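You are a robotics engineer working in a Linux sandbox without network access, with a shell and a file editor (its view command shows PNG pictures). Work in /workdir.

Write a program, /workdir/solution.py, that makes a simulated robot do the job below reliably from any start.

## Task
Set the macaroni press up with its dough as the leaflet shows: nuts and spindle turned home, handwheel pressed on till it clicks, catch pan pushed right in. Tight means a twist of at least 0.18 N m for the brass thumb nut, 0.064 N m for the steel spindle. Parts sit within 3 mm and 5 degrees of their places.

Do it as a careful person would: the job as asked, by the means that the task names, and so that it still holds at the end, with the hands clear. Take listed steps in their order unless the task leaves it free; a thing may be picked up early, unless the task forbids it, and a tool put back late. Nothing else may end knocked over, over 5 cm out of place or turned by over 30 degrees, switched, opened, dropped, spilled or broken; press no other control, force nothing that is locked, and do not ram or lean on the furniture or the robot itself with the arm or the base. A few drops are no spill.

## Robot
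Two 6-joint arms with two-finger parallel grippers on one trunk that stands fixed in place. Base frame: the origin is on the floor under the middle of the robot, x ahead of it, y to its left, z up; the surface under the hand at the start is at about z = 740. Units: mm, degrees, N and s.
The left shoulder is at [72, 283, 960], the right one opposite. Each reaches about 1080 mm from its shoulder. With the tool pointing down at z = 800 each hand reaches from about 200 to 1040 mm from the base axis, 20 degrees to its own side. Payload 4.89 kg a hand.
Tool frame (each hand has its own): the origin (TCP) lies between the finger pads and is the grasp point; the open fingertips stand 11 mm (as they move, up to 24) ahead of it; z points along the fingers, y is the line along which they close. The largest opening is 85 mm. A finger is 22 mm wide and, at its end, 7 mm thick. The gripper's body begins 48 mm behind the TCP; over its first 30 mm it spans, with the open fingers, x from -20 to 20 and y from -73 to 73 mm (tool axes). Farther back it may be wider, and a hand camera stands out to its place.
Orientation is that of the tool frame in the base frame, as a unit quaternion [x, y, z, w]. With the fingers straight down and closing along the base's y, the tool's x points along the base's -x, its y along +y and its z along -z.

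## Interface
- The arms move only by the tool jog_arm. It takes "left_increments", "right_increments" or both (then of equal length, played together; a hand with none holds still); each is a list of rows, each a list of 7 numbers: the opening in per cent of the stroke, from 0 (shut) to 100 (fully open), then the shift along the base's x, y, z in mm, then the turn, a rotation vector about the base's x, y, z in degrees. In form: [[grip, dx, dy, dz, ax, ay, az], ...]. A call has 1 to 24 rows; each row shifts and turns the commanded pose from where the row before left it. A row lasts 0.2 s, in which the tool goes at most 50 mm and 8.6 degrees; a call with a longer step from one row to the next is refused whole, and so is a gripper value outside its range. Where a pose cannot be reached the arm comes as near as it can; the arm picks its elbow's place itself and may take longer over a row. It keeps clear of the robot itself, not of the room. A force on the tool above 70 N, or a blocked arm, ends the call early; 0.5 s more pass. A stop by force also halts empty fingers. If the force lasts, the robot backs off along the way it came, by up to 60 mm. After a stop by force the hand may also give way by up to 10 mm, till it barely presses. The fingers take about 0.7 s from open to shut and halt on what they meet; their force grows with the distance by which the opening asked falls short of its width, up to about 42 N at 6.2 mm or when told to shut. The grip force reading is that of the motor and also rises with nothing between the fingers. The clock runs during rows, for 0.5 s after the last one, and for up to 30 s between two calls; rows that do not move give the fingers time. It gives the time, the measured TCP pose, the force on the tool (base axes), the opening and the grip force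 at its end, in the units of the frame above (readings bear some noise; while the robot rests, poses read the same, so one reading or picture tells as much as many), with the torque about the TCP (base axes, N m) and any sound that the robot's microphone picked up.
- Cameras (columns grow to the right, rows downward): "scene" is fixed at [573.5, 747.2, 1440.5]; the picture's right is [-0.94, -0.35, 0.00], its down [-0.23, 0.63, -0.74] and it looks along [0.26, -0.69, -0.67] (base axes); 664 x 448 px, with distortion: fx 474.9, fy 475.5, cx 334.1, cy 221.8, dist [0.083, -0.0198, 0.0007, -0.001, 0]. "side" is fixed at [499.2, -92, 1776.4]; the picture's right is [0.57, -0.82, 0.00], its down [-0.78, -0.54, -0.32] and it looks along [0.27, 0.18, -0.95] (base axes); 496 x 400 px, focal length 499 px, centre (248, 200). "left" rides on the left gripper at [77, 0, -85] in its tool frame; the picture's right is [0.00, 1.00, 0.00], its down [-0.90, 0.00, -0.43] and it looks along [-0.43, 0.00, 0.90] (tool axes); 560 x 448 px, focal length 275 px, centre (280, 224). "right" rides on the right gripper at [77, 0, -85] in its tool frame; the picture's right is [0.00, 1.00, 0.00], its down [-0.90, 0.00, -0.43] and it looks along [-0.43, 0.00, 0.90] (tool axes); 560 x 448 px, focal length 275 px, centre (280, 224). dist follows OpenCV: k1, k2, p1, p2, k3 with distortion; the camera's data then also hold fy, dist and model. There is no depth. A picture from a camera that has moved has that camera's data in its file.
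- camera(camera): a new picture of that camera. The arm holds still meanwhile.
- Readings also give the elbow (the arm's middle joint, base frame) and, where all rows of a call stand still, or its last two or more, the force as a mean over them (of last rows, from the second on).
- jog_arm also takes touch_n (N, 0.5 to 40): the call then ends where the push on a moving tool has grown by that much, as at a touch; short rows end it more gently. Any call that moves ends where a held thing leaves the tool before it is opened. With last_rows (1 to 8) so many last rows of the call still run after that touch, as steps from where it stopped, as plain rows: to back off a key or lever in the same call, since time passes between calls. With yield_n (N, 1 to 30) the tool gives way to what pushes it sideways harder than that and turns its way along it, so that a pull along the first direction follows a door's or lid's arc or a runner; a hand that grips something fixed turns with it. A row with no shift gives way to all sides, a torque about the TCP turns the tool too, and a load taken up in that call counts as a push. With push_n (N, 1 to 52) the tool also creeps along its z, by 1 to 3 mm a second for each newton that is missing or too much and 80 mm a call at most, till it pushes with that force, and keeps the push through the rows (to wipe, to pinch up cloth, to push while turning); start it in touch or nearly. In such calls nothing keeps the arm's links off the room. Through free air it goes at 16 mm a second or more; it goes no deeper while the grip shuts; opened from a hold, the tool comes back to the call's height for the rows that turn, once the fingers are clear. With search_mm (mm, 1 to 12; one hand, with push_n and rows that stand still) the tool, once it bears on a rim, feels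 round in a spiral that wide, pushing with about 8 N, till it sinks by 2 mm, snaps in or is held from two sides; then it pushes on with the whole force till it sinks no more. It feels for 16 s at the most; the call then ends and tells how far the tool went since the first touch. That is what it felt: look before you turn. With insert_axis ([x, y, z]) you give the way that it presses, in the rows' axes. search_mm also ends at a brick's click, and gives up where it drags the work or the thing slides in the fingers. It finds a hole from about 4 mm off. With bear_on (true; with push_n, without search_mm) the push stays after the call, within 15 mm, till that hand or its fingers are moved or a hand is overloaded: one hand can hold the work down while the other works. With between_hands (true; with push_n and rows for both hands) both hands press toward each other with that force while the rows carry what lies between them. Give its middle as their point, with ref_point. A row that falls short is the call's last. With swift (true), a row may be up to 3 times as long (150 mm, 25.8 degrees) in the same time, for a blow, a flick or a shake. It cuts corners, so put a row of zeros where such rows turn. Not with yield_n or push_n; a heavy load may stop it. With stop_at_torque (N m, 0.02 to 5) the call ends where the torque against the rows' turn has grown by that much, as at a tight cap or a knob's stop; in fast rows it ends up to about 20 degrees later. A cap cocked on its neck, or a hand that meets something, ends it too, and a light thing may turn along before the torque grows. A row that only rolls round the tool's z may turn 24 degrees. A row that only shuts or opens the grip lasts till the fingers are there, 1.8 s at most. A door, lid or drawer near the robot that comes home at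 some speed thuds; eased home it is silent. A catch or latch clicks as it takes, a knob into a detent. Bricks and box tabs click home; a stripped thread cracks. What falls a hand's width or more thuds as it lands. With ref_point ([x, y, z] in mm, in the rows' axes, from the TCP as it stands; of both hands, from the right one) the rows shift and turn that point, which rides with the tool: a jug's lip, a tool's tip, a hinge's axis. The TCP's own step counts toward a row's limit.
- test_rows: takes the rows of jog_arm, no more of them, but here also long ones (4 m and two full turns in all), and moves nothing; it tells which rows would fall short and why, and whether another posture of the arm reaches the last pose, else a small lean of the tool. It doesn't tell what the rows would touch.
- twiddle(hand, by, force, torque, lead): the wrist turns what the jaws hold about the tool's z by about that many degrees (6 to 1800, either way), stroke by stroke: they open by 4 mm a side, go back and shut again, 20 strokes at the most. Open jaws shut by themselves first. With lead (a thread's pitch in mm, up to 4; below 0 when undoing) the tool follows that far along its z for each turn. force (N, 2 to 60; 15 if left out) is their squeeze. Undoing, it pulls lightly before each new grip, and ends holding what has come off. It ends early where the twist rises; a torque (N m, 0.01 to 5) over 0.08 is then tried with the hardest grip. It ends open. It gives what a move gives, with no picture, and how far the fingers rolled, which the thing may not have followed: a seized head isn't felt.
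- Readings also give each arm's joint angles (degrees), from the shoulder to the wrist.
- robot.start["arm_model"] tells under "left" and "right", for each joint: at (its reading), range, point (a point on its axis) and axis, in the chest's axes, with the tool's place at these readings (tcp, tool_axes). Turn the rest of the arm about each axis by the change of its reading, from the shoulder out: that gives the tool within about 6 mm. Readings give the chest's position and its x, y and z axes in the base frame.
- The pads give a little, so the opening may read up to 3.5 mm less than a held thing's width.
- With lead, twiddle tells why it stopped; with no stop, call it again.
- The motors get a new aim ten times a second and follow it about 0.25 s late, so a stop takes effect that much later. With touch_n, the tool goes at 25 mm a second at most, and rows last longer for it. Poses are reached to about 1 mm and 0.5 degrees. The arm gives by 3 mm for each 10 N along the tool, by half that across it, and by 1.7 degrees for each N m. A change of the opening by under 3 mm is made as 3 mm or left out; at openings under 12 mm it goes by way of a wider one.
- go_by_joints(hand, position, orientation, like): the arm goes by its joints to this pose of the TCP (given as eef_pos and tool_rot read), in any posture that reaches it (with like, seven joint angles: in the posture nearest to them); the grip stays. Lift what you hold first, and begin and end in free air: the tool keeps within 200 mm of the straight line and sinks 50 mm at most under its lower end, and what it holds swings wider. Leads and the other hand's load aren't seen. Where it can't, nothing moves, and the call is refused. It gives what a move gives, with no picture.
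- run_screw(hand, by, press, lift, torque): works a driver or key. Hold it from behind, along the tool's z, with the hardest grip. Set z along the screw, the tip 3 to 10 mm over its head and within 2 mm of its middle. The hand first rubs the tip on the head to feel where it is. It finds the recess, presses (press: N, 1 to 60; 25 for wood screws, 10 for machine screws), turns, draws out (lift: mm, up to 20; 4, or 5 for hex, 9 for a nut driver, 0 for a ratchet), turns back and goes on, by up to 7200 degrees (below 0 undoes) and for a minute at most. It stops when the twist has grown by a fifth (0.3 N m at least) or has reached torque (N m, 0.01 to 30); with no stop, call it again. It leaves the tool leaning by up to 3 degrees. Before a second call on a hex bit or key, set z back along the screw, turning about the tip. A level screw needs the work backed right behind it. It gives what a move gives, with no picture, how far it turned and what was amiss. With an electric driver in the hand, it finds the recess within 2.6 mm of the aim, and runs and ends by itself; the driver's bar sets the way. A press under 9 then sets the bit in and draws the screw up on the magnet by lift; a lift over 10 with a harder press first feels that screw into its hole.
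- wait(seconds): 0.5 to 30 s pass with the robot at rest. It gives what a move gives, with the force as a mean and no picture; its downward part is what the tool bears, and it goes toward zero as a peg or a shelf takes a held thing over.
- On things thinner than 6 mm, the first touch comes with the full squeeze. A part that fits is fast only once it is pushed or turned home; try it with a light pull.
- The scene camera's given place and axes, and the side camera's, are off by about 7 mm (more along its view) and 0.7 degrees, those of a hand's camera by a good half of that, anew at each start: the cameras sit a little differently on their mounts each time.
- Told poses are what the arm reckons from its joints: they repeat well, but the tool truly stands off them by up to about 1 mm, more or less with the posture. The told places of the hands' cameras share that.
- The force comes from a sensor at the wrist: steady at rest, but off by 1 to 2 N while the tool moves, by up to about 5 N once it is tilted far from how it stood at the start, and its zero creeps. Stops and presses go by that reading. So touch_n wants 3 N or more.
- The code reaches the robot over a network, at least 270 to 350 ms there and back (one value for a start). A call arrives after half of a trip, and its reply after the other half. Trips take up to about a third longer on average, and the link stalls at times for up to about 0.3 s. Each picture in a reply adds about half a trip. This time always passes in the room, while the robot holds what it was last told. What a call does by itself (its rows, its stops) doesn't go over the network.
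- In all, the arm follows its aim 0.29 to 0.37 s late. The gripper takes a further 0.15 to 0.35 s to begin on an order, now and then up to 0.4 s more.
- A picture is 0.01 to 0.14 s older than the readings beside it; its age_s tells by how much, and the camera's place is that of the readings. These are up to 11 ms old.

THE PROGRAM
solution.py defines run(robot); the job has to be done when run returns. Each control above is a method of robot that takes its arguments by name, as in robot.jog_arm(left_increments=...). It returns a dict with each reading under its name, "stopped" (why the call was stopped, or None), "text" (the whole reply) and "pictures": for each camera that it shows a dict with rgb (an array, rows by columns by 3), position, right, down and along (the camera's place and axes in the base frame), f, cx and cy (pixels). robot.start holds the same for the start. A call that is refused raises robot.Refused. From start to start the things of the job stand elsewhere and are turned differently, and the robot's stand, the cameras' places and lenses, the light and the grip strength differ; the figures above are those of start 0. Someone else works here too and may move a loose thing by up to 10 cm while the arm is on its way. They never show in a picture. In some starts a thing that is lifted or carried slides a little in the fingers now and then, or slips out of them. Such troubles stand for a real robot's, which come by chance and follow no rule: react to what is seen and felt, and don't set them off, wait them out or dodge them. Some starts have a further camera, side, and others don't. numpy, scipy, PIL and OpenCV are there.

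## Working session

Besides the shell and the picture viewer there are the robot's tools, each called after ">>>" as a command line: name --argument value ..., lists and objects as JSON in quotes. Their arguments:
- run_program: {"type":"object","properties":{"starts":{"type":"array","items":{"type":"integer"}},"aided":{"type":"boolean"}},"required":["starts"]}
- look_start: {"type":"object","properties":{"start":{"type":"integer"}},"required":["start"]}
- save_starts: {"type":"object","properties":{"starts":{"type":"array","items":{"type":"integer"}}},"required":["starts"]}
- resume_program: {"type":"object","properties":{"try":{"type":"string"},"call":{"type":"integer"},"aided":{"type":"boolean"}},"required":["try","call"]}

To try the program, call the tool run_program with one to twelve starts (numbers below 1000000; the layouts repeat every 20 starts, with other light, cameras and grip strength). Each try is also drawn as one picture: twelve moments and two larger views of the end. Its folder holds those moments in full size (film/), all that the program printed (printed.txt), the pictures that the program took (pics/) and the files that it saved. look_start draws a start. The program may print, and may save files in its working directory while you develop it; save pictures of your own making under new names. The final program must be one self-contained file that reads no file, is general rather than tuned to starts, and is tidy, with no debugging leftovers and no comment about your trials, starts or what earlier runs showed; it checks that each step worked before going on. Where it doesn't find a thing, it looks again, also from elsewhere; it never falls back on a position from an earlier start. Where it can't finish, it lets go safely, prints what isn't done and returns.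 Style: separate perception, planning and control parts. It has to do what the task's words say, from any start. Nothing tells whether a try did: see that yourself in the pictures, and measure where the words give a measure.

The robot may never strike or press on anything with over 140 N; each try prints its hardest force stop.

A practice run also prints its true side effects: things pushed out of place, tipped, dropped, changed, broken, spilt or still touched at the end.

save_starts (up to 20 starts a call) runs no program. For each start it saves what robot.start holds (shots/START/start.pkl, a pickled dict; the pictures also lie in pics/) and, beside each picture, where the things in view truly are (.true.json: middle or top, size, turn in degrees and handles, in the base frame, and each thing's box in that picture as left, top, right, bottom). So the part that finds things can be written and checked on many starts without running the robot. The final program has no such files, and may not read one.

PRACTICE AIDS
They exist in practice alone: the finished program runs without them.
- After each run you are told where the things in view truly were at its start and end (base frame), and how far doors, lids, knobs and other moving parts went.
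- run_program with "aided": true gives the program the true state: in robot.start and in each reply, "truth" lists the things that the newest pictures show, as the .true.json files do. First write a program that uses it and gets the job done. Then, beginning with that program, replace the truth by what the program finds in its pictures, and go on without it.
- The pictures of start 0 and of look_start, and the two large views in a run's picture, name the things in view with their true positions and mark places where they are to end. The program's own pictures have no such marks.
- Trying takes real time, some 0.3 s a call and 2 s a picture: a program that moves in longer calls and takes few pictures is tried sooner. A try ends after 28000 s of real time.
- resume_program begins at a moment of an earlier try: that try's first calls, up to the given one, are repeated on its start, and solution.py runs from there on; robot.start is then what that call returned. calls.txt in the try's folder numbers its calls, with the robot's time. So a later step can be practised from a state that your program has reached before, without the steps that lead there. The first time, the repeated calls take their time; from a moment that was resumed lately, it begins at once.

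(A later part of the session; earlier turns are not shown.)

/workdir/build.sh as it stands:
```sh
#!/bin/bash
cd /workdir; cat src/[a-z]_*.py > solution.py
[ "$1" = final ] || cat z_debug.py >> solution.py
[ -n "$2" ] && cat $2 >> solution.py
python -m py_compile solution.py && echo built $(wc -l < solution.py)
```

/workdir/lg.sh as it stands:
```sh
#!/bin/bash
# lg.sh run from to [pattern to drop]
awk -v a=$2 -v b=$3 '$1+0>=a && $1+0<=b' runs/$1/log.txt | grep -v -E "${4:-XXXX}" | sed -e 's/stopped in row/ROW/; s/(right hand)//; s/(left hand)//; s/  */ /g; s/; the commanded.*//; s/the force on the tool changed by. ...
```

```bash
cd /workdir && W=190 ./lg.sh 030_start185 247.6 330 'look #'
```

```text
 247.6 jog l n36 p[568.1 384.7 892.5] roll-118 w85.2/85 ff0.0 F[-0.3 0.6 -0.1] Mz0.0 
 247.6 recognise dough [31, 32, 33, 34] 0.53 ev101 t90 [541.7 413.9 763.8] []
 247.6 grasp 0.88 grip (0, 0, 27.5) lean 45 spare 20 [539.4 423.4 772.9] y-106 t133.1
 259.2 jog l n27 p[532.2 458.5 807. ] roll-31 w68.4/68 ff0.1 F[-4.6 -1.1 -1.6] Mz0.48 
 263.4 jog l n13 {'touch_n': 5.0} p[539.9 423.4 773.4] roll-35 w68.4/68 ff0.0 F[-4.3 -0.9 -1.3] Mz0.45 
 264.8 jog l n2 p[540. 423.4 773.4] roll-35 w68.4/68 ff0.0 F[-4.5 -0.7 -1.2] Mz0.46 
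 267.1 jog l n1 p[540. 423.8 772.9] roll-35 w44.8/44 ff1.6 F[-5. -0.4 -1.4] Mz0.55 ROW 1 : the held thing left the tool
 268.3 jog l n1 p[540. 423.8 772.8] roll-35 w44.8/44 ff1.2 F[-5.4 -0.5 -0.8] Mz0.56 
 269.5 jog l n1 p[540. 423.8 772.8] roll-35 w44.8/44 ff2.5 F[-5.2 -1. -0.7] Mz0.54 
 270.7 jog l n1 p[540. 423.8 772.8] roll-35 w44.8/44 ff1.8 F[-5.2 -0.6 -0.7] Mz0.54 
 272.9 jog l n6 p[540. 423.6 797.5] roll-35 w44.8/44 ff1.6 F[-4.6 -1. -2.5] Mz0.49 
 272.9 plan_put_down 0.43 [540. 498.5 740. ] y60 t0.0
 278.0 jog l n20 p[533.3 491.1 806.4] roll-23 w44.8/44 ff1.8 F[-0.4 0. 0.1] Mz-0.01 
 278.0 held dough 0.71 [-3.35 0.18 1.63 -0.06 -3.76 0.05] at [541.4 499.7 798.5] t3 []
 280.4 jog l n4 p[532.2 490.6 800.9] roll-23 w44.8/44 ff1.3 F[ 0.5 -0.6 0. ] Mz0.08 
 284.0 jog l n13 {'touch_n': 3} p[532.1 490.4 775.5] roll-23 w44.8/44 ff2.9 F[ 0.3 -0.4 3.3] Mz0.09 
 285.3 jog l n2 p[532.1 490.3 775.1] roll-23 w44.8/44 ff1.4 F[ 0.6 -0.7 2.3] Mz0.07 
 286.9 jog l n1 p[532.1 490.3 775.1] roll-23 w68.4/68 ff0.2 F[ 0.5 -0.3 1. ] Mz0.06 
 289.2 jog l n7 p[511. 470.1 808.9] roll-26 w68.4/68 ff0.0 F[ 0.3 -0.1 0.8] Mz0.04 
 292.7 jog l n13 p[539.5 498.6 893.2] roll-15 w85.2/85 ff0.0 F[-0.1 0.6 -0.1] Mz0.0 
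 297.1 jog l n14 p[540.5 498.4 892.2] roll65 w85.2/85 ff0.0 F[-0.8 0.2 0.1] Mz0.0 
 297.1 recognise dough [37, 38] 0.73 ev114 t0 [538.2 496.8 767.4] []
 297.1 grasp 0.00 grip (0, 0, 41) lean 0 spare 20 [538.2 496.8 794.3] y-150 t180.0
 302.7 jog l n16 p[538.4 496.2 844.3] roll-5 w67.2/67 ff0.0 F[-1. 0.4 0.3] Mz0.01 
 306.9 jog l n13 {'touch_n': 5.0} p[538.4 497.7 794.7] roll-5 w67.2/67 ff0.0 F[-0.2 0.9 0.2] Mz0.03 
 308.3 jog l n2 p[538.3 497.8 794.6] roll-5 w67.2/67 ff0.0 F[-0.2 0.9 0.3] Mz0.03 
 310.6 jog l n1 p[538.1 497.6 794. ] roll-5 w44.4/44 ff1.3 F[-0.5 0.6 -0.8] Mz0.02 ROW 1 : the held thing left the tool
 311.8 jog l n1 p[538.2 497.6 794. ] roll-5 w44.4/44 ff1.7 F[0.1 0.6 0.3] Mz0.01 
 313.0 jog l n1 p[538.2 497.6 794. ] roll-5 w44.4/44 ff1.5 F[-0.2 0.6 0.2] Mz0.03 
 314.2 jog l n1 p[538.2 497.6 794. ] roll-5 w44.4/44 ff1.6 F[-0.1 0.5 0.2] Mz0.02 
 316.3 jog l n6 p[538.5 497.7 818.6] roll-5 w44.4/44 ff1.2 F[ 0. 0.3 -1.8] Mz-0.02 
 316.3 plan_seating 0.26 [ 0. 0. 116.] y135 t0.0
 324.3 jog l n29 p[ 676.9 2.7 1001.7] roll-2 w44.4/44 ff1.6 F[-0.3 0.3 -1. ] Mz-0.01 
 324.3 held dough 0.62 [0. 0. 0. 0. 0. 0.] at [675.9 2.5 974.2] t0 []
 324.3 stand [676.3 2.4 739.7] y173 t0.0 0.77
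 327.3 jog l n7 p[676.6 2. 949.9] roll-1 w44.4/44 ff1.5 F[-0.2 -0.1 -0.8] Mz0.02 
 327.3 held dough 0.71 [0. 0. 0. 0. 0. 0.] at [675.9 1.4 922.7] t1 []
 327.3 stand [676.5 2.4 739.8] y173 t0.0 0.75
 329.5 jog l n3 p[677.4 2.3 947.2] roll-2 w44.4/44 ff1.6 F[-0.6 0. -0.8] Mz0.02 
```

```bash
cd /workdir && echo "CENTRED=1.9" > x_c.py && ./build.sh debug x_c.py
```

```text
built 1977
```

>>> run_program --starts '[201,203,204,207,208,210,213,217,218,219]' --aided true

```text
start 201: the program ran to its end; ended at 1096 s after 430 calls; force stops 0; side effects: none; picture: runs/032_start201/film.png
truly, at the start (base frame, mm): red press stand middle [593.0, -23.0, 837.0], turned -7.0 degrees; brass macaroni die middle [491.0, 165.0, 757.0], turned 83.0 degrees; steel barrel middle [668.0, 176.0, 786.0], turned -95.0 degrees; pasta dough middle [494.0, 260.0, 776.0], turned 179.0 degrees; white plunger middle [586.0, 184.0, 763.0], turned -95.0 degrees; red press bridge middle [501.0, -274.0, 756.0], turned -78.0 degrees; steel catch pan middle [637.0, 291.0, 759.0], turned 49.0 degrees; brass thumb nut middle [551.0, -159.0, 752.0], turned -114.0 degrees; brass thumb nut middle [552.0, -280.0, 757.0], turned 72.0 degrees; steel spindle middle [679.0, -293.0, 792.0], turned -78.0 degrees; black handwheel middle [669.0, -216.0, 762.0], turned 43.0 degrees; fittings board middle [589.0, -256.0, 759.0], turned -78.0 degrees; dough board middle [588.0, 229.0, 744.0], turned -95.0 degrees; blue t-shirt middle [598.0, 554.0, 784.0], its own corners (two of the hem, then the upper outer ends) [[709.0, 558.0, 743.0], [595.0, 555.0, 741.0], [698.0, 625.0, 741.0], [673.0, 495.0, 741.0]], the middle of its top edge [475.0, 586.0, 743.0], 12% lying open; press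 leaflet middle [849.0, 148.0, 873.0], turned -96.0 degrees; red napkin middle [569.0, -559.0, 758.0], its own corners [[564.0, -644.0, 741.0], [482.0, -525.0, 741.0], [512.0, -513.0, 741.0], [668.0, -526.0, 741.0]], 29% lying open
truly, at the end (base frame, mm): red press stand middle [594.0, -23.0, 837.0], turned -7.0 degrees; brass macaroni die middle [596.0, -3.0, 814.0], turned 105.0 degrees; steel barrel middle [596.0, -2.0, 847.0], turned -87.0 degrees; pasta dough middle [597.0, -4.0, 849.0], turned 155.0 degrees; white plunger middle [596.0, -3.0, 891.0], turned -102.0 degrees; red press bridge middle [596.0, -3.0, 915.0], turned -7.0 degrees; steel catch pan middle [594.0, -21.0, 764.0], turned -9.0 degrees; brass thumb nut middle [533.0, 5.0, 930.0], turned -104.0 degrees; brass thumb nut middle [660.0, -11.0, 930.0], turned -174.0 degrees; steel spindle middle [596.0, -3.0, 950.0], turned -145.0 degrees; black handwheel middle [596.0, -3.0, 996.0], turned 94.0 degrees; blue t-shirt middle [598.0, 554.0, 784.0], its own corners (two of the hem, then the upper outer ends) [[709.0, 558.0, 743.0], [595.0, 555.0, 741.0], [698.0, 625.0, 741.0], [673.0, 495.0, 741.0]], the middle of its top edge [475.0, 586.0, 743.0], 12% lying open; red napkin middle [569.0, -559.0, 758.0], its own corners [[564.0, -644.0, 741.0], [482.0, -525.0, 741.0], [512.0, -513.0, 741.0], [668.0, -526.0, 741.0]], 29% lying open; fittings board middle [589.0, -256.0, 759.0], turned -78.0 degrees; dough board middle [588.0, 229.0, 744.0], turned -95.0 degrees
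nut: stopped in row 6 (right hand): the held thing left the tool; the commanded pose is now the measured one
pan laid ready: it was moved
spindle: stopped in row 8 (right hand): the held thing left the tool; the commanded pose is now the measured one

start 203: the program ran to its end; ended at 1062 s after 409 calls; force stops 0; side effects: none; picture: runs/032_start203/film.png
truly, at the start (base frame, mm): red press stand middle [708.0, -25.0, 837.0], turned 31.0 degrees; brass macaroni die middle [567.0, 200.0, 756.0], turned 88.0 degrees; steel barrel middle [775.0, 165.0, 786.0], turned -90.0 degrees; pasta dough middle [610.0, 300.0, 776.0], turned -74.0 degrees; white plunger middle [692.0, 165.0, 763.0], turned -90.0 degrees; red press bridge middle [596.0, -250.0, 756.0], turned 83.0 degrees; steel catch pan middle [763.0, 309.0, 758.0], turned 75.0 degrees; brass thumb nut middle [660.0, -186.0, 757.0], turned 26.0 degrees; brass thumb nut middle [694.0, -342.0, 757.0], turned -87.0 degrees; steel spindle middle [770.0, -315.0, 792.0], turned -90.0 degrees; black handwheel middle [787.0, -252.0, 762.0], turned 105.0 degrees; fittings board middle [690.0, -260.0, 759.0], turned -90.0 degrees; dough board middle [690.0, 210.0, 744.0], turned -90.0 degrees; red napkin middle [669.0, -559.0, 758.0], its own corners [[664.0, -644.0, 741.0], [582.0, -525.0, 741.0], [612.0, -513.0, 741.0], [768.0, -526.0, 741.0]], 29% lying open; blue t-shirt middle [698.0, 554.0, 784.0], its own corners (two of the hem, then the upper outer ends) [[809.0, 558.0, 743.0], [695.0, 555.0, 741.0], [798.0, 625.0, 741.0], [773.0, 495.0, 741.0]], the middle of its top edge [575.0, 586.0, 743.0], 12% lying open; press leaflet middle [966.0, 123.0, 873.0], turned -86.0 degrees
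truly, at the end (base frame, mm): red press stand middle [708.0, -24.0, 837.0], turned 31.0 degrees; brass macaroni die middle [698.0, -7.0, 814.0], turned 105.0 degrees; steel barrel middle [697.0, -7.0, 847.0], turned -58.0 degrees; pasta dough middle [697.0, -6.0, 849.0], turned -75.0 degrees; white plunger middle [697.0, -7.0, 891.0], turned -100.0 degrees; red press bridge middle [698.0, -8.0, 915.0], turned -149.0 degrees; steel catch pan middle [707.0, -23.0, 764.0], turned 30.0 degrees; brass thumb nut middle [643.0, -40.0, 930.0], turned 136.0 degrees; brass thumb nut middle [753.0, 26.0, 930.0], turned 45.0 degrees; steel spindle middle [698.0, -8.0, 950.0], turned -112.0 degrees; black handwheel middle [698.0, -8.0, 995.0], turned 88.0 degrees; blue t-shirt middle [698.0, 554.0, 784.0], its own corners (two of the hem, then the upper outer ends) [[809.0, 558.0, 743.0], [695.0, 555.0, 741.0], [798.0, 625.0, 741.0], [773.0, 495.0, 741.0]], the middle of its top edge [575.0, 586.0, 743.0], 12% lying open; red napkin middle [669.0, -559.0, 758.0], its own corners [[664.0, -644.0, 741.0], [582.0, -525.0, 741.0], [612.0, -513.0, 741.0], [768.0, -526.0, 741.0]], 29% lying open; fittings board middle [690.0, -260.0, 759.0], turned -90.0 degrees; dough board middle [690.0, 210.0, 744.0], turned -90.0 degrees
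nut: the fingers missed it

start 204: the program ran to its end; ended at 1084 s after 426 calls; force stops 0; side effects: none; picture: runs/032_start204/film.png
truly, at the start (base frame, mm): red press stand middle [653.0, 44.0, 837.0], turned -97.0 degrees; brass macaroni die middle [610.0, 215.0, 757.0], turned -90.0 degrees; steel barrel middle [798.0, 233.0, 786.0], turned 90.0 degrees; pasta dough middle [655.0, 413.0, 764.0], turned -7.0 degrees; white plunger middle [692.0, 215.0, 763.0], turned -90.0 degrees; red press bridge middle [562.0, -217.0, 755.0], turned 138.0 degrees; steel catch pan middle [790.0, 372.0, 756.0], turned 180.0 degrees; brass thumb nut middle [697.0, -165.0, 757.0], turned 37.0 degrees; brass thumb nut middle [680.0, -280.0, 757.0], turned 21.0 degrees; steel spindle middle [770.0, -265.0, 792.0], turned -90.0 degrees; black handwheel middle [780.0, -117.0, 762.0], turned -173.0 degrees; fittings board middle [690.0, -210.0, 759.0], turned -90.0 degrees; blue t-shirt middle [698.0, 604.0, 784.0], its own corners (two of the hem, then the upper outer ends) [[809.0, 608.0, 743.0], [695.0, 605.0, 741.0], [798.0, 675.0, 741.0], [773.0, 545.0, 741.0]], the middle of its top edge [575.0, 636.0, 743.0], 12% lying open; dough board middle [690.0, 260.0, 744.0], turned -90.0 degrees; press leaflet middle [969.0, 229.0, 873.0], turned -86.0 degrees; red napkin middle [669.0, -509.0, 758.0], its own corners [[664.0, -594.0, 741.0], [582.0, -475.0, 741.0], [612.0, -463.0, 741.0], [768.0, -476.0, 741.0]], 29% lying open
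truly, at the end (base frame, mm): red press stand middle [652.0, 44.0, 837.0], turned -97.0 degrees; brass macaroni die middle [672.0, 42.0, 814.0], turned -127.0 degrees; steel barrel middle [672.0, 43.0, 847.0], turned 8.0 degrees; pasta dough middle [672.0, 41.0, 849.0], turned 30.0 degrees; white plunger middle [673.0, 42.0, 891.0], turned -127.0 degrees; red press bridge middle [672.0, 42.0, 915.0], turned -97.0 degrees; steel catch pan middle [655.0, 44.0, 764.0], turned -97.0 degrees; brass thumb nut middle [664.0, -22.0, 930.0], turned 140.0 degrees; brass thumb nut middle [680.0, 105.0, 930.0], turned 152.0 degrees; steel spindle middle [672.0, 42.0, 950.0], turned -117.0 degrees; black handwheel middle [672.0, 42.0, 995.0], turned -160.0 degrees; red napkin middle [669.0, -509.0, 758.0], its own corners [[664.0, -594.0, 741.0], [582.0, -475.0, 741.0], [612.0, -463.0, 741.0], [768.0, -476.0, 741.0]], 29% lying open; blue t-shirt middle [698.0, 604.0, 785.0], its own corners (two of the hem, then the upper outer ends) [[809.0, 608.0, 743.0], [695.0, 605.0, 741.0], [798.0, 675.0, 741.0], [773.0, 545.0, 741.0]], the middle of its top edge [575.0, 636.0, 743.0], 12% lying open; dough board middle [690.0, 260.0, 744.0], turned -90.0 degrees; fittings board middle [690.0, -210.0, 759.0], turned -90.0 degrees

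start 207: the program ran to its end; ended at 1065 s after 428 calls; force stops 0; side effects: none; picture: runs/032_start207/film.png
truly, at the start (base frame, mm): red press stand middle [597.0, -28.0, 837.0], turned -149.0 degrees; brass macaroni die middle [522.0, 178.0, 756.0], turned -124.0 degrees; steel barrel middle [730.0, 166.0, 786.0], turned -93.0 degrees; pasta dough middle [507.0, 311.0, 771.0], turned 2.0 degrees; white plunger middle [594.0, 261.0, 763.0], turned -93.0 degrees; red press bridge middle [544.0, -261.0, 756.0], turned -90.0 degrees; steel catch pan middle [689.0, 269.0, 759.0], turned -93.0 degrees; brass thumb nut middle [650.0, -263.0, 757.0], turned 178.0 degrees; brass thumb nut middle [603.0, -308.0, 757.0], turned -174.0 degrees; steel spindle middle [713.0, -317.0, 792.0], turned -90.0 degrees; black handwheel middle [732.0, -225.0, 762.0], turned 151.0 degrees; fittings board middle [634.0, -262.0, 759.0], turned -90.0 degrees; red napkin middle [619.0, -558.0, 758.0], its own corners [[614.0, -643.0, 741.0], [533.0, -525.0, 741.0], [562.0, -513.0, 741.0], [719.0, -525.0, 741.0]], 29% lying open; dough board middle [647.0, 215.0, 744.0], turned -93.0 degrees; blue t-shirt middle [647.0, 555.0, 784.0], its own corners (two of the hem, then the upper outer ends) [[759.0, 558.0, 743.0], [645.0, 555.0, 741.0], [747.0, 626.0, 741.0], [723.0, 495.0, 741.0]], the middle of its top edge [524.0, 586.0, 743.0], 12% lying open
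truly, at the end (base frame, mm): red press stand middle [595.0, -26.0, 837.0], turned -151.0 degrees; brass macaroni die middle [605.0, -44.0, 814.0], turned -111.0 degrees; steel barrel middle [605.0, -44.0, 847.0], turned -64.0 degrees; pasta dough middle [606.0, -45.0, 849.0], turned 19.0 degrees; white plunger middle [604.0, -43.0, 891.0], turned -111.0 degrees; red press bridge middle [604.0, -44.0, 915.0], turned -151.0 degrees; steel catch pan middle [596.0, -29.0, 764.0], turned -151.0 degrees; brass thumb nut middle [549.0, -75.0, 930.0], turned -37.0 degrees; brass thumb nut middle [661.0, -13.0, 930.0], turned -52.0 degrees; steel spindle middle [604.0, -44.0, 950.0], turned -121.0 degrees; black handwheel middle [604.0, -44.0, 995.0], turned 164.0 degrees; blue t-shirt middle [647.0, 555.0, 784.0], its own corners (two of the hem, then the upper outer ends) [[759.0, 558.0, 743.0], [645.0, 555.0, 741.0], [747.0, 626.0, 741.0], [723.0, 495.0, 741.0]], the middle of its top edge [524.0, 586.0, 743.0], 12% lying open; red napkin middle [619.0, -558.0, 758.0], its own corners [[614.0, -643.0, 741.0], [533.0, -525.0, 741.0], [562.0, -513.0, 741.0], [719.0, -525.0, 741.0]], 29% lying open; fittings board middle [634.0, -262.0, 759.0], turned -90.0 degrees; dough board middle [647.0, 215.0, 744.0], turned -93.0 degrees
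die: stopped in row 13 (left hand): the held thing left the tool; the commanded pose is now the measured one

start 208: the program ran to its end; ended at 1089 s after 423 calls; force stops 0; side effects: none; picture: runs/032_start208/film.png
truly, at the start (base frame, mm): red press stand middle [702.0, 19.0, 837.0], turned 95.0 degrees; brass macaroni die middle [561.0, 186.0, 757.0], turned 73.0 degrees; steel barrel middle [740.0, 199.0, 786.0], turned 77.0 degrees; pasta dough middle [526.0, 294.0, 776.0], turned -47.0 degrees; white plunger middle [664.0, 183.0, 763.0], turned -87.0 degrees; red press bridge middle [550.0, -210.0, 756.0], turned -90.0 degrees; steel catch pan middle [680.0, 360.0, 759.0], turned 173.0 degrees; brass thumb nut middle [630.0, -132.0, 757.0], turned -10.0 degrees; brass thumb nut middle [631.0, -338.0, 748.0], turned 57.0 degrees; steel spindle middle [720.0, -265.0, 792.0], turned -90.0 degrees; black handwheel middle [704.0, -195.0, 762.0], turned 29.0 degrees; dough board middle [640.0, 260.0, 744.0], turned -90.0 degrees; fittings board middle [640.0, -210.0, 759.0], turned -90.0 degrees; press leaflet middle [910.0, 238.0, 873.0], turned -91.0 degrees; blue t-shirt middle [648.0, 604.0, 784.0], its own corners (two of the hem, then the upper outer ends) [[759.0, 608.0, 743.0], [645.0, 605.0, 741.0], [748.0, 675.0, 741.0], [723.0, 545.0, 741.0]], the middle of its top edge [525.0, 636.0, 743.0], 12% lying open; sauce ramekin middle [738.0, -263.0, 1450.0], turned -90.0 degrees
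truly, at the end (base frame, mm): red press stand middle [700.0, 20.0, 837.0], turned 96.0 degrees; brass macaroni die middle [680.0, 18.0, 814.0], turned 69.0 degrees; steel barrel middle [680.0, 18.0, 847.0], turned 23.0 degrees; pasta dough middle [681.0, 18.0, 849.0], turned -56.0 degrees; white plunger middle [680.0, 18.0, 891.0], turned -96.0 degrees; red press bridge middle [681.0, 18.0, 915.0], turned 96.0 degrees; steel catch pan middle [698.0, 21.0, 764.0], turned 98.0 degrees; brass thumb nut middle [687.0, -46.0, 930.0], turned 76.0 degrees; brass thumb nut middle [674.0, 81.0, 930.0], turned -130.0 degrees; steel spindle middle [681.0, 18.0, 950.0], turned -108.0 degrees; black handwheel middle [681.0, 18.0, 995.0], turned 82.0 degrees; red napkin middle [619.0, -509.0, 758.0], its own corners [[614.0, -594.0, 741.0], [532.0, -475.0, 741.0], [562.0, -463.0, 741.0], [718.0, -476.0, 741.0]], 29% lying open; blue t-shirt middle [648.0, 604.0, 784.0], its own corners (two of the hem, then the upper outer ends) [[759.0, 608.0, 743.0], [645.0, 605.0, 741.0], [748.0, 675.0, 741.0], [723.0, 545.0, 741.0]], the middle of its top edge [525.0, 636.0, 743.0], 12% lying open; dough board middle [640.0, 260.0, 744.0], turned -90.0 degrees; fittings board middle [640.0, -210.0, 759.0], turned -90.0 degrees
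dough: it gives way in the fingers
pan: a pose is out of reach
pan: it is not right in

start 210: the program ran to its end; ended at 1049 s after 410 calls; force stops 0; side effects: none; picture: runs/032_start210/film.png
truly, at the start (base frame, mm): red press stand middle [632.0, -85.0, 837.0], turned -180.0 degrees; brass macaroni die middle [605.0, 199.0, 757.0], turned -30.0 degrees; steel barrel middle [729.0, 84.0, 786.0], turned -92.0 degrees; pasta dough middle [468.0, 225.0, 764.0], turned 93.0 degrees; white plunger middle [646.0, 86.0, 763.0], turned -92.0 degrees; red press bridge middle [512.0, -241.0, 755.0], turned -33.0 degrees; steel catch pan middle [728.0, 234.0, 758.0], turned 71.0 degrees; brass thumb nut middle [663.0, -309.0, 757.0], turned -134.0 degrees; brass thumb nut middle [592.0, -382.0, 757.0], turned 167.0 degrees; steel spindle middle [720.0, -365.0, 792.0], turned -90.0 degrees; black handwheel middle [754.0, -231.0, 762.0], turned -117.0 degrees; fittings board middle [640.0, -310.0, 759.0], turned -90.0 degrees; dough board middle [646.0, 131.0, 744.0], turned -92.0 degrees; red napkin middle [619.0, -608.0, 758.0], its own corners [[614.0, -693.0, 741.0], [533.0, -575.0, 741.0], [562.0, -563.0, 741.0], [719.0, -575.0, 741.0]], 29% lying open
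truly, at the end (base frame, mm): red press stand middle [633.0, -85.0, 837.0], turned 180.0 degrees; brass macaroni die middle [633.0, -105.0, 814.0], turned -44.0 degrees; steel barrel middle [633.0, -106.0, 847.0], turned -91.0 degrees; pasta dough middle [634.0, -107.0, 849.0], turned 116.0 degrees; white plunger middle [632.0, -107.0, 891.0], turned -107.0 degrees; red press bridge middle [634.0, -105.0, 915.0], turned 0.0 degrees; steel catch pan middle [633.0, -87.0, 764.0], turned -179.0 degrees; brass thumb nut middle [569.0, -105.0, 930.0], turned 19.0 degrees; brass thumb nut middle [697.0, -105.0, 930.0], turned -90.0 degrees; steel spindle middle [634.0, -105.0, 950.0], turned -140.0 degrees; black handwheel middle [634.0, -105.0, 995.0], turned -100.0 degrees; blue t-shirt middle [647.0, 505.0, 784.0], its own corners (two of the hem, then the upper outer ends) [[759.0, 508.0, 743.0], [645.0, 505.0, 741.0], [747.0, 576.0, 741.0], [723.0, 445.0, 741.0]], the middle of its top edge [524.0, 536.0, 743.0], 12% lying open; fittings board middle [640.0, -310.0, 759.0], turned -90.0 degrees; red napkin middle [619.0, -608.0, 758.0], its own corners [[614.0, -693.0, 741.0], [533.0, -575.0, 741.0], [562.0, -563.0, 741.0], [719.0, -575.0, 741.0]], 29% lying open

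start 213: the program ran to its end; ended at 975 s after 400 calls; force stops 0; side effects: none; picture: runs/032_start213/film.png
truly, at the start (base frame, mm): red press stand middle [621.0, 33.0, 837.0], turned -168.0 degrees; brass macaroni die middle [548.0, 230.0, 757.0], turned -92.0 degrees; steel barrel middle [740.0, 226.0, 786.0], turned -64.0 degrees; pasta dough middle [531.0, 323.0, 776.0], turned -17.0 degrees; white plunger middle [622.0, 212.0, 763.0], turned 29.0 degrees; red press bridge middle [550.0, -210.0, 756.0], turned -90.0 degrees; steel catch pan middle [667.0, 351.0, 759.0], turned -133.0 degrees; brass thumb nut middle [637.0, -181.0, 757.0], turned 2.0 degrees; brass thumb nut middle [610.0, -340.0, 748.0], turned 52.0 degrees; steel spindle middle [720.0, -265.0, 792.0], turned -90.0 degrees; black handwheel middle [689.0, -116.0, 762.0], turned 76.0 degrees; dough board middle [629.0, 272.0, 744.0], turned -92.0 degrees; blue t-shirt middle [648.0, 604.0, 784.0], its own corners (two of the hem, then the upper outer ends) [[759.0, 608.0, 743.0], [645.0, 605.0, 741.0], [748.0, 675.0, 741.0], [723.0, 545.0, 741.0]], the middle of its top edge [525.0, 636.0, 743.0], 12% lying open; fittings board middle [640.0, -210.0, 759.0], turned -90.0 degrees; press leaflet middle [908.0, 208.0, 873.0], turned -93.0 degrees
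truly, at the end (base frame, mm): red press stand middle [621.0, 33.0, 837.0], turned -168.0 degrees; brass macaroni die middle [625.0, 13.0, 814.0], turned -80.0 degrees; steel barrel middle [625.0, 13.0, 847.0], turned -64.0 degrees; pasta dough middle [625.0, 14.0, 849.0], turned -35.0 degrees; white plunger middle [625.0, 13.0, 891.0], turned 16.0 degrees; red press bridge middle [624.0, 13.0, 915.0], turned -168.0 degrees; steel catch pan middle [621.0, 31.0, 764.0], turned -169.0 degrees; brass thumb nut middle [687.0, 26.0, 930.0], turned 105.0 degrees; brass thumb nut middle [562.0, 0.0, 930.0], turned 167.0 degrees; steel spindle middle [624.0, 13.0, 950.0], turned -130.0 degrees; black handwheel middle [624.0, 13.0, 995.0], turned 88.0 degrees; red napkin middle [619.0, -509.0, 758.0], its own corners [[614.0, -594.0, 741.0], [532.0, -475.0, 741.0], [562.0, -463.0, 741.0], [718.0, -476.0, 741.0]], 29% lying open; blue t-shirt middle [648.0, 604.0, 784.0], its own corners (two of the hem, then the upper outer ends) [[759.0, 608.0, 743.0], [645.0, 605.0, 741.0], [748.0, 675.0, 741.0], [723.0, 545.0, 741.0]], the middle of its top edge [525.0, 636.0, 743.0], 12% lying open; dough board middle [629.0, 272.0, 744.0], turned -92.0 degrees; fittings board middle [640.0, -210.0, 759.0], turned -90.0 degrees

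start 217: the program ran to its end; ended at 976 s after 369 calls; force stops 0; side effects: none; picture: runs/032_start217/film.png
truly, at the start (base frame, mm): red press stand middle [715.0, -30.0, 837.0], turned 12.0 degrees; brass macaroni die middle [573.0, 139.0, 757.0], turned -84.0 degrees; steel barrel middle [776.0, 157.0, 786.0], turned -91.0 degrees; pasta dough middle [603.0, 236.0, 776.0], turned -58.0 degrees; white plunger middle [693.0, 159.0, 763.0], turned -91.0 degrees; red press bridge middle [592.0, -254.0, 756.0], turned -94.0 degrees; steel catch pan middle [721.0, 304.0, 758.0], turned -7.0 degrees; brass thumb nut middle [691.0, -176.0, 757.0], turned 167.0 degrees; brass thumb nut middle [660.0, -343.0, 757.0], turned 177.0 degrees; steel spindle middle [758.0, -319.0, 792.0], turned -94.0 degrees; black handwheel middle [759.0, -259.0, 762.0], turned 79.0 degrees; fittings board middle [682.0, -259.0, 759.0], turned -94.0 degrees; dough board middle [692.0, 204.0, 744.0], turned -91.0 degrees; red napkin middle [669.0, -559.0, 758.0], its own corners [[664.0, -644.0, 741.0], [582.0, -525.0, 741.0], [612.0, -513.0, 741.0], [768.0, -526.0, 741.0]], 29% lying open
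truly, at the end (base frame, mm): red press stand middle [715.0, -31.0, 837.0], turned 12.0 degrees; brass macaroni die middle [710.0, -11.0, 814.0], turned -57.0 degrees; steel barrel middle [710.0, -11.0, 847.0], turned -79.0 degrees; pasta dough middle [712.0, -12.0, 849.0], turned -78.0 degrees; white plunger middle [710.0, -10.0, 891.0], turned -90.0 degrees; red press bridge middle [710.0, -12.0, 915.0], turned 12.0 degrees; steel catch pan middle [715.0, -28.0, 764.0], turned 11.0 degrees; brass thumb nut middle [648.0, -24.0, 930.0], turned -82.0 degrees; brass thumb nut middle [773.0, 2.0, 930.0], turned -62.0 degrees; steel spindle middle [710.0, -12.0, 950.0], turned -131.0 degrees; black handwheel middle [710.0, -12.0, 995.0], turned 50.0 degrees; blue t-shirt middle [698.0, 554.0, 784.0], its own corners (two of the hem, then the upper outer ends) [[809.0, 558.0, 743.0], [695.0, 555.0, 741.0], [798.0, 625.0, 741.0], [773.0, 495.0, 741.0]], the middle of its top edge [575.0, 586.0, 743.0], 12% lying open; red napkin middle [669.0, -559.0, 758.0], its own corners [[664.0, -644.0, 741.0], [582.0, -525.0, 741.0], [612.0, -513.0, 741.0], [768.0, -526.0, 741.0]], 29% lying open; fittings board middle [682.0, -259.0, 759.0], turned -94.0 degrees; dough board middle [692.0, 204.0, 744.0], turned -91.0 degrees

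start 218: the program ran to its end; ended at 1266 s after 538 calls; force stops 0; side effects: none; picture: runs/032_start218/film.png
truly, at the start (base frame, mm): red press stand middle [767.0, 15.0, 837.0], turned 13.0 degrees; brass macaroni die middle [631.0, 233.0, 757.0], turned -89.0 degrees; steel barrel middle [859.0, 157.0, 782.0], turned -2.0 degrees; pasta dough middle [632.0, 334.0, 776.0], turned -38.0 degrees; white plunger middle [706.0, 181.0, 763.0], turned -88.0 degrees; red press bridge middle [673.0, -217.0, 756.0], turned -85.0 degrees; steel catch pan middle [795.0, 279.0, 759.0], turned 52.0 degrees; brass thumb nut middle [769.0, -214.0, 757.0], turned 89.0 degrees; brass thumb nut middle [708.0, -337.0, 748.0], turned 86.0 degrees; steel spindle middle [821.0, -251.0, 792.0], turned -86.0 degrees; black handwheel middle [808.0, -152.0, 762.0], turned -86.0 degrees; dough board middle [740.0, 260.0, 744.0], turned -90.0 degrees; fittings board middle [737.0, -202.0, 759.0], turned -86.0 degrees
truly, at the end (base frame, mm): red press stand middle [734.0, 208.0, 823.0], turned 8.0 degrees; brass macaroni die middle [737.0, 186.0, 802.0], turned 4.0 degrees; steel barrel middle [730.0, 226.0, 786.0], turned 12.0 degrees; pasta dough middle [724.0, 262.0, 773.0], turned 11.0 degrees; white plunger middle [701.0, 398.0, 754.0], turned -79.0 degrees; red press bridge middle [723.0, 286.0, 806.0], turned -172.0 degrees; steel catch pan middle [690.0, 405.0, 771.0], turned -90.0 degrees; brass thumb nut middle [658.0, 296.0, 807.0], turned -173.0 degrees; brass thumb nut middle [785.0, 309.0, 807.0], turned -171.0 degrees; steel spindle middle [821.0, -251.0, 792.0], turned -86.0 degrees; black handwheel middle [808.0, -152.0, 762.0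], turned -86.0 degrees; red napkin middle [719.0, -509.0, 758.0], its own corners [[714.0, -594.0, 741.0], [632.0, -475.0, 741.0], [662.0, -463.0, 741.0], [818.0, -476.0, 741.0]], 29% lying open; blue t-shirt middle [748.0, 604.0, 784.0], its own corners (two of the hem, then the upper outer ends) [[859.0, 608.0, 743.0], [745.0, 605.0, 741.0], [848.0, 675.0, 741.0], [823.0, 545.0, 741.0]], the middle of its top edge [625.0, 636.0, 743.0], 12% lying open
die: stopped in row 6 (left hand): the held thing left the tool; the commanded pose is now the measured one
pan laid ready: it meets the press
pan laid ready: the stand is not where it was
pan laid ready: the stand is not where it was
pan laid ready: the stand is not where it was
pan laid ready: the stand is not where it was
pan laid ready: the stand is not where it was
pan laid ready: the stand is not where it was
pan laid ready: the stand is not where it was
pan laid ready: the stand is not where it was
pan laid ready: the stand is not where it was
pan laid ready: the stand is not where it was
pan laid ready: the stand is not where it was
pan laid ready: the stand is not where it was
pan laid ready: the stand is not where it was
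press: pan laid ready: given up
Not in place: spindle, handwheel, pan

start 219: the program ran to its end; ended at 972 s after 389 calls; force stops 0; side effects: none; picture: runs/032_start219/film.png
truly, at the start (base frame, mm): red press stand middle [780.0, -85.0, 837.0], turned -87.0 degrees; brass macaroni die middle [657.0, 71.0, 757.0], turned 96.0 degrees; steel barrel middle [848.0, 124.0, 786.0], turned -69.0 degrees; pasta dough middle [612.0, 217.0, 776.0], turned 67.0 degrees; white plunger middle [733.0, 116.0, 763.0], turned -89.0 degrees; red press bridge middle [610.0, -310.0, 755.0], turned 123.0 degrees; steel catch pan middle [786.0, 215.0, 759.0], turned -89.0 degrees; brass thumb nut middle [742.0, -317.0, 757.0], turned -145.0 degrees; brass thumb nut middle [689.0, -440.0, 748.0], turned 117.0 degrees; steel spindle middle [820.0, -365.0, 792.0], turned -90.0 degrees; black handwheel middle [805.0, -298.0, 762.0], turned 85.0 degrees; dough board middle [730.0, 161.0, 744.0], turned -89.0 degrees; fittings board middle [740.0, -310.0, 759.0], turned -90.0 degrees; blue t-shirt middle [748.0, 504.0, 784.0], its own corners (two of the hem, then the upper outer ends) [[859.0, 508.0, 743.0], [745.0, 505.0, 741.0], [848.0, 575.0, 741.0], [823.0, 445.0, 741.0]], the middle of its top edge [625.0, 536.0, 743.0], 12% lying open
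truly, at the end (base frame, mm): red press stand middle [780.0, -85.0, 837.0], turned -87.0 degrees; brass macaroni die middle [800.0, -84.0, 814.0], turned 99.0 degrees; steel barrel middle [800.0, -84.0, 847.0], turned -125.0 degrees; white plunger middle [799.0, -84.0, 891.0], turned -70.0 degrees; red press bridge middle [799.0, -84.0, 915.0], turned -87.0 degrees; steel catch pan middle [782.0, -85.0, 764.0], turned -85.0 degrees; brass thumb nut middle [796.0, -20.0, 930.0], turned -36.0 degrees; brass thumb nut middle [804.0, -148.0, 930.0], turned -109.0 degrees; steel spindle middle [799.0, -84.0, 950.0], turned -100.0 degrees; black handwheel middle [799.0, -84.0, 996.0], turned 133.0 degrees; blue t-shirt middle [748.0, 504.0, 784.0], its own corners (two of the hem, then the upper outer ends) [[859.0, 508.0, 743.0], [745.0, 505.0, 741.0], [848.0, 575.0, 741.0], [823.0, 445.0, 741.0]], the middle of its top edge [625.0, 536.0, 743.0], 12% lying open; fittings board middle [740.0, -310.0, 759.0], turned -90.0 degrees; red napkin middle [719.0, -609.0, 758.0], its own corners [[714.0, -694.0, 741.0], [632.0, -575.0, 741.0], [662.0, -563.0, 741.0], [818.0, -576.0, 741.0]], 29% lying open
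bridge: it was moved
```

```bash
cd /workdir; grep -n "==" runs/032_start218/log.txt | cut -c1-100 | head -20; t=$(grep "it meets the press" runs/032_start218/log.txt | head -1 | awk '{print int($1)}'); W=200 ./lg.sh 032_start218 $((t-35)) $((t+40)) 'look #'
```

```text
24:  32.7 == right side: done
45:  68.1 == left side: done
46:  68.1 == pan found: done
62: 102.5 == die: stopped in row 6 (left hand): the held thing left the tool; the commanded pose is 
99: 154.5 == die: done
156: 255.1 == barrel: done
191: 303.9 == dough: done
196: 306.3 == dough centred: done
229: 350.7 == plunger: done
263: 410.0 == bridge: done
364: 621.5 == nut: done
540: 846.9 == nut: done
562: 903.5 == pan laid ready: it meets the press
579: 940.1 == pan laid ready: the stand is not where it was
598: 974.6 == pan laid ready: the stand is not where it was
608: 989.4 == pan laid ready: the stand is not where it was
627:1024.2 == pan laid ready: the stand is not where it was
637:1039.1 == pan laid ready: the stand is not where it was
656:1073.6 == pan laid ready: the stand is not where it was
666:1088.7 == pan laid ready: the stand is not where it was
 871.4 jog l n22 p[834.9 249.8 829.4] roll-147 w36.3/36 ff0.1 F[ 0.2 -0.6 -0.1] Mz0.0 
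 875.5 jog l n13 {'touch_n': 5.0} p[827.1 254.9 781.5] roll-146 w36.8/36 ff0.2 F[-0.3 0. 0.1] Mz0.0 
 876.9 jog l n2 p[827. 254.8 781.4] roll-146 w36.3/36 ff0.0 F[-0.3 0.1 0.3] Mz0.01 
 879.1 jog l n1 p[827. 254.8 781.4] roll-146 w16.1/0 ff45.5 F[-0.3 -0.1 -0.1] Mz0.01 
 881.3 jog l n6 p[826.9 254.5 806.3] roll-146 w16.1/0 ff45.6 F[-0.4 -0.4 -1.4] Mz-0.02 
 889.3 jog l n28 p[ 756.3 -116. 896.5] roll-110 w16.1/0 ff45.4 F[-0.1 -0.5 -1. ] Mz0.0 
 889.3 held pan 0.00 [0. 0. 0. 0. 0. 0.] at [767.6 -58.7 874.6] t0 [(763, -78, 872, -12, 3)]
 889.3 stand [759.8 34. 739.9] y12 t0.0 0.42
 892.5 jog l n8 p[ 752.7 -116.7 856.9] roll-110 w16.1/0 ff45.5 F[ 0. -0.2 -0.1] Mz0.02 
 897.7 jog l n21 {'touch_n': 5.0} p[ 753.1 -116.7 796.1] roll-110 w16.1/0 ff45.4 F[-0.5 -0.8 -0.5] Mz-0.02 
 899.1 jog l n2 p[ 753.1 -116.7 796.2] roll-110 w16.1/0 ff46.1 F[-0.5 -0.7 -0.2] Mz-0.02 
 903.5 jog l n18 {'touch_n': 5.0} p[778.5 -81.5 796. ] roll-127 w16.1/0 ff45.9 F[ 0.1 -1.4 -0.9] Mz-0.05 ROW 18 : TOUCH
 903.5 == pan laid ready: it meets the press
 904.9 jog l n2 p[778.4 -81.5 796. ] roll-127 w16.1/0 ff46.0 F[ 0. -0.4 -1.5] Mz-0.02 
 908.2 jog l n11 {'touch_n': 12} p[779. -82.1 836.2] roll-127 w16.1/0 ff45.6 F[-1.3 -1.1 -8.2] Mz0.07 
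 909.6 jog l n2 p[779. -82.1 836.2] roll-127 w16.1/0 ff45.9 F[-1. -2.5 -6.9] Mz0.09 
 909.6 plan_put_down 0.37 [780. 404.5 740. ] y-90 t0.0
 921.0 jog l n40 p[722.7 405.9 806. ] roll11 w16.1/0 ff45.8 F[3.4 0.3 8.8] Mz0.02 
 921.0 held pan 0.00 [0. 0. 0. 0. 0. 0.] at [780.8 405.4 784.2] t0 [(692, 406, 775, -90, 150)]
 923.5 jog l n5 p[722. 405.1 799.2] roll11 w16.1/0 ff45.9 F[ 0.4 2.2 16.1] Mz-0.04 
 924.9 jog l n16 {'touch_n': 3} p[721.4 404.6 799.3] roll11 w16.1/0 ff45.6 F[1.2 1.1 2.4] Mz-0.03 ROW 3 : TOUCH
 926.7 jog l n1 p[720.4 404.2 799. ] roll11 w36.1/36 ff0.0 F[0.8 0.2 0. ] Mz0.0 
 929.1 jog l n7 p[712.3 404.2 842.9] roll11 w36.1/36 ff0.1 F[-0.3 0.2 -0.1] Mz-0.02 
 936.4 jog l n26 p[ 772.2 -24.3 1000.3] roll-95 w85.1/85 ff0.1 F[-0.2 1. -0.6] Mz-0.01 
 940.1 jog l n11 p[771.9 -24. 999.6] roll-146 w85.1/85 ff0.2 F[-0.2 0.1 -0.2] Mz0.01 
 940.1 search stand [73] ['0.25 [726.2 175.9 740. ] y-172 t0.0', '0.23 [690.5 227.5 740. ] y98 t0.0', '0.21 [664. 166.4 740. ] y-171 t0.0']
 940.1 == pan laid ready: the stand is not where it was
 942.7 jog l n2 p[771.9 -23.9 999.6] roll-146 w85.1/85 ff0.2 F[-0.1 0.1 -0.1] Mz0.01 
```

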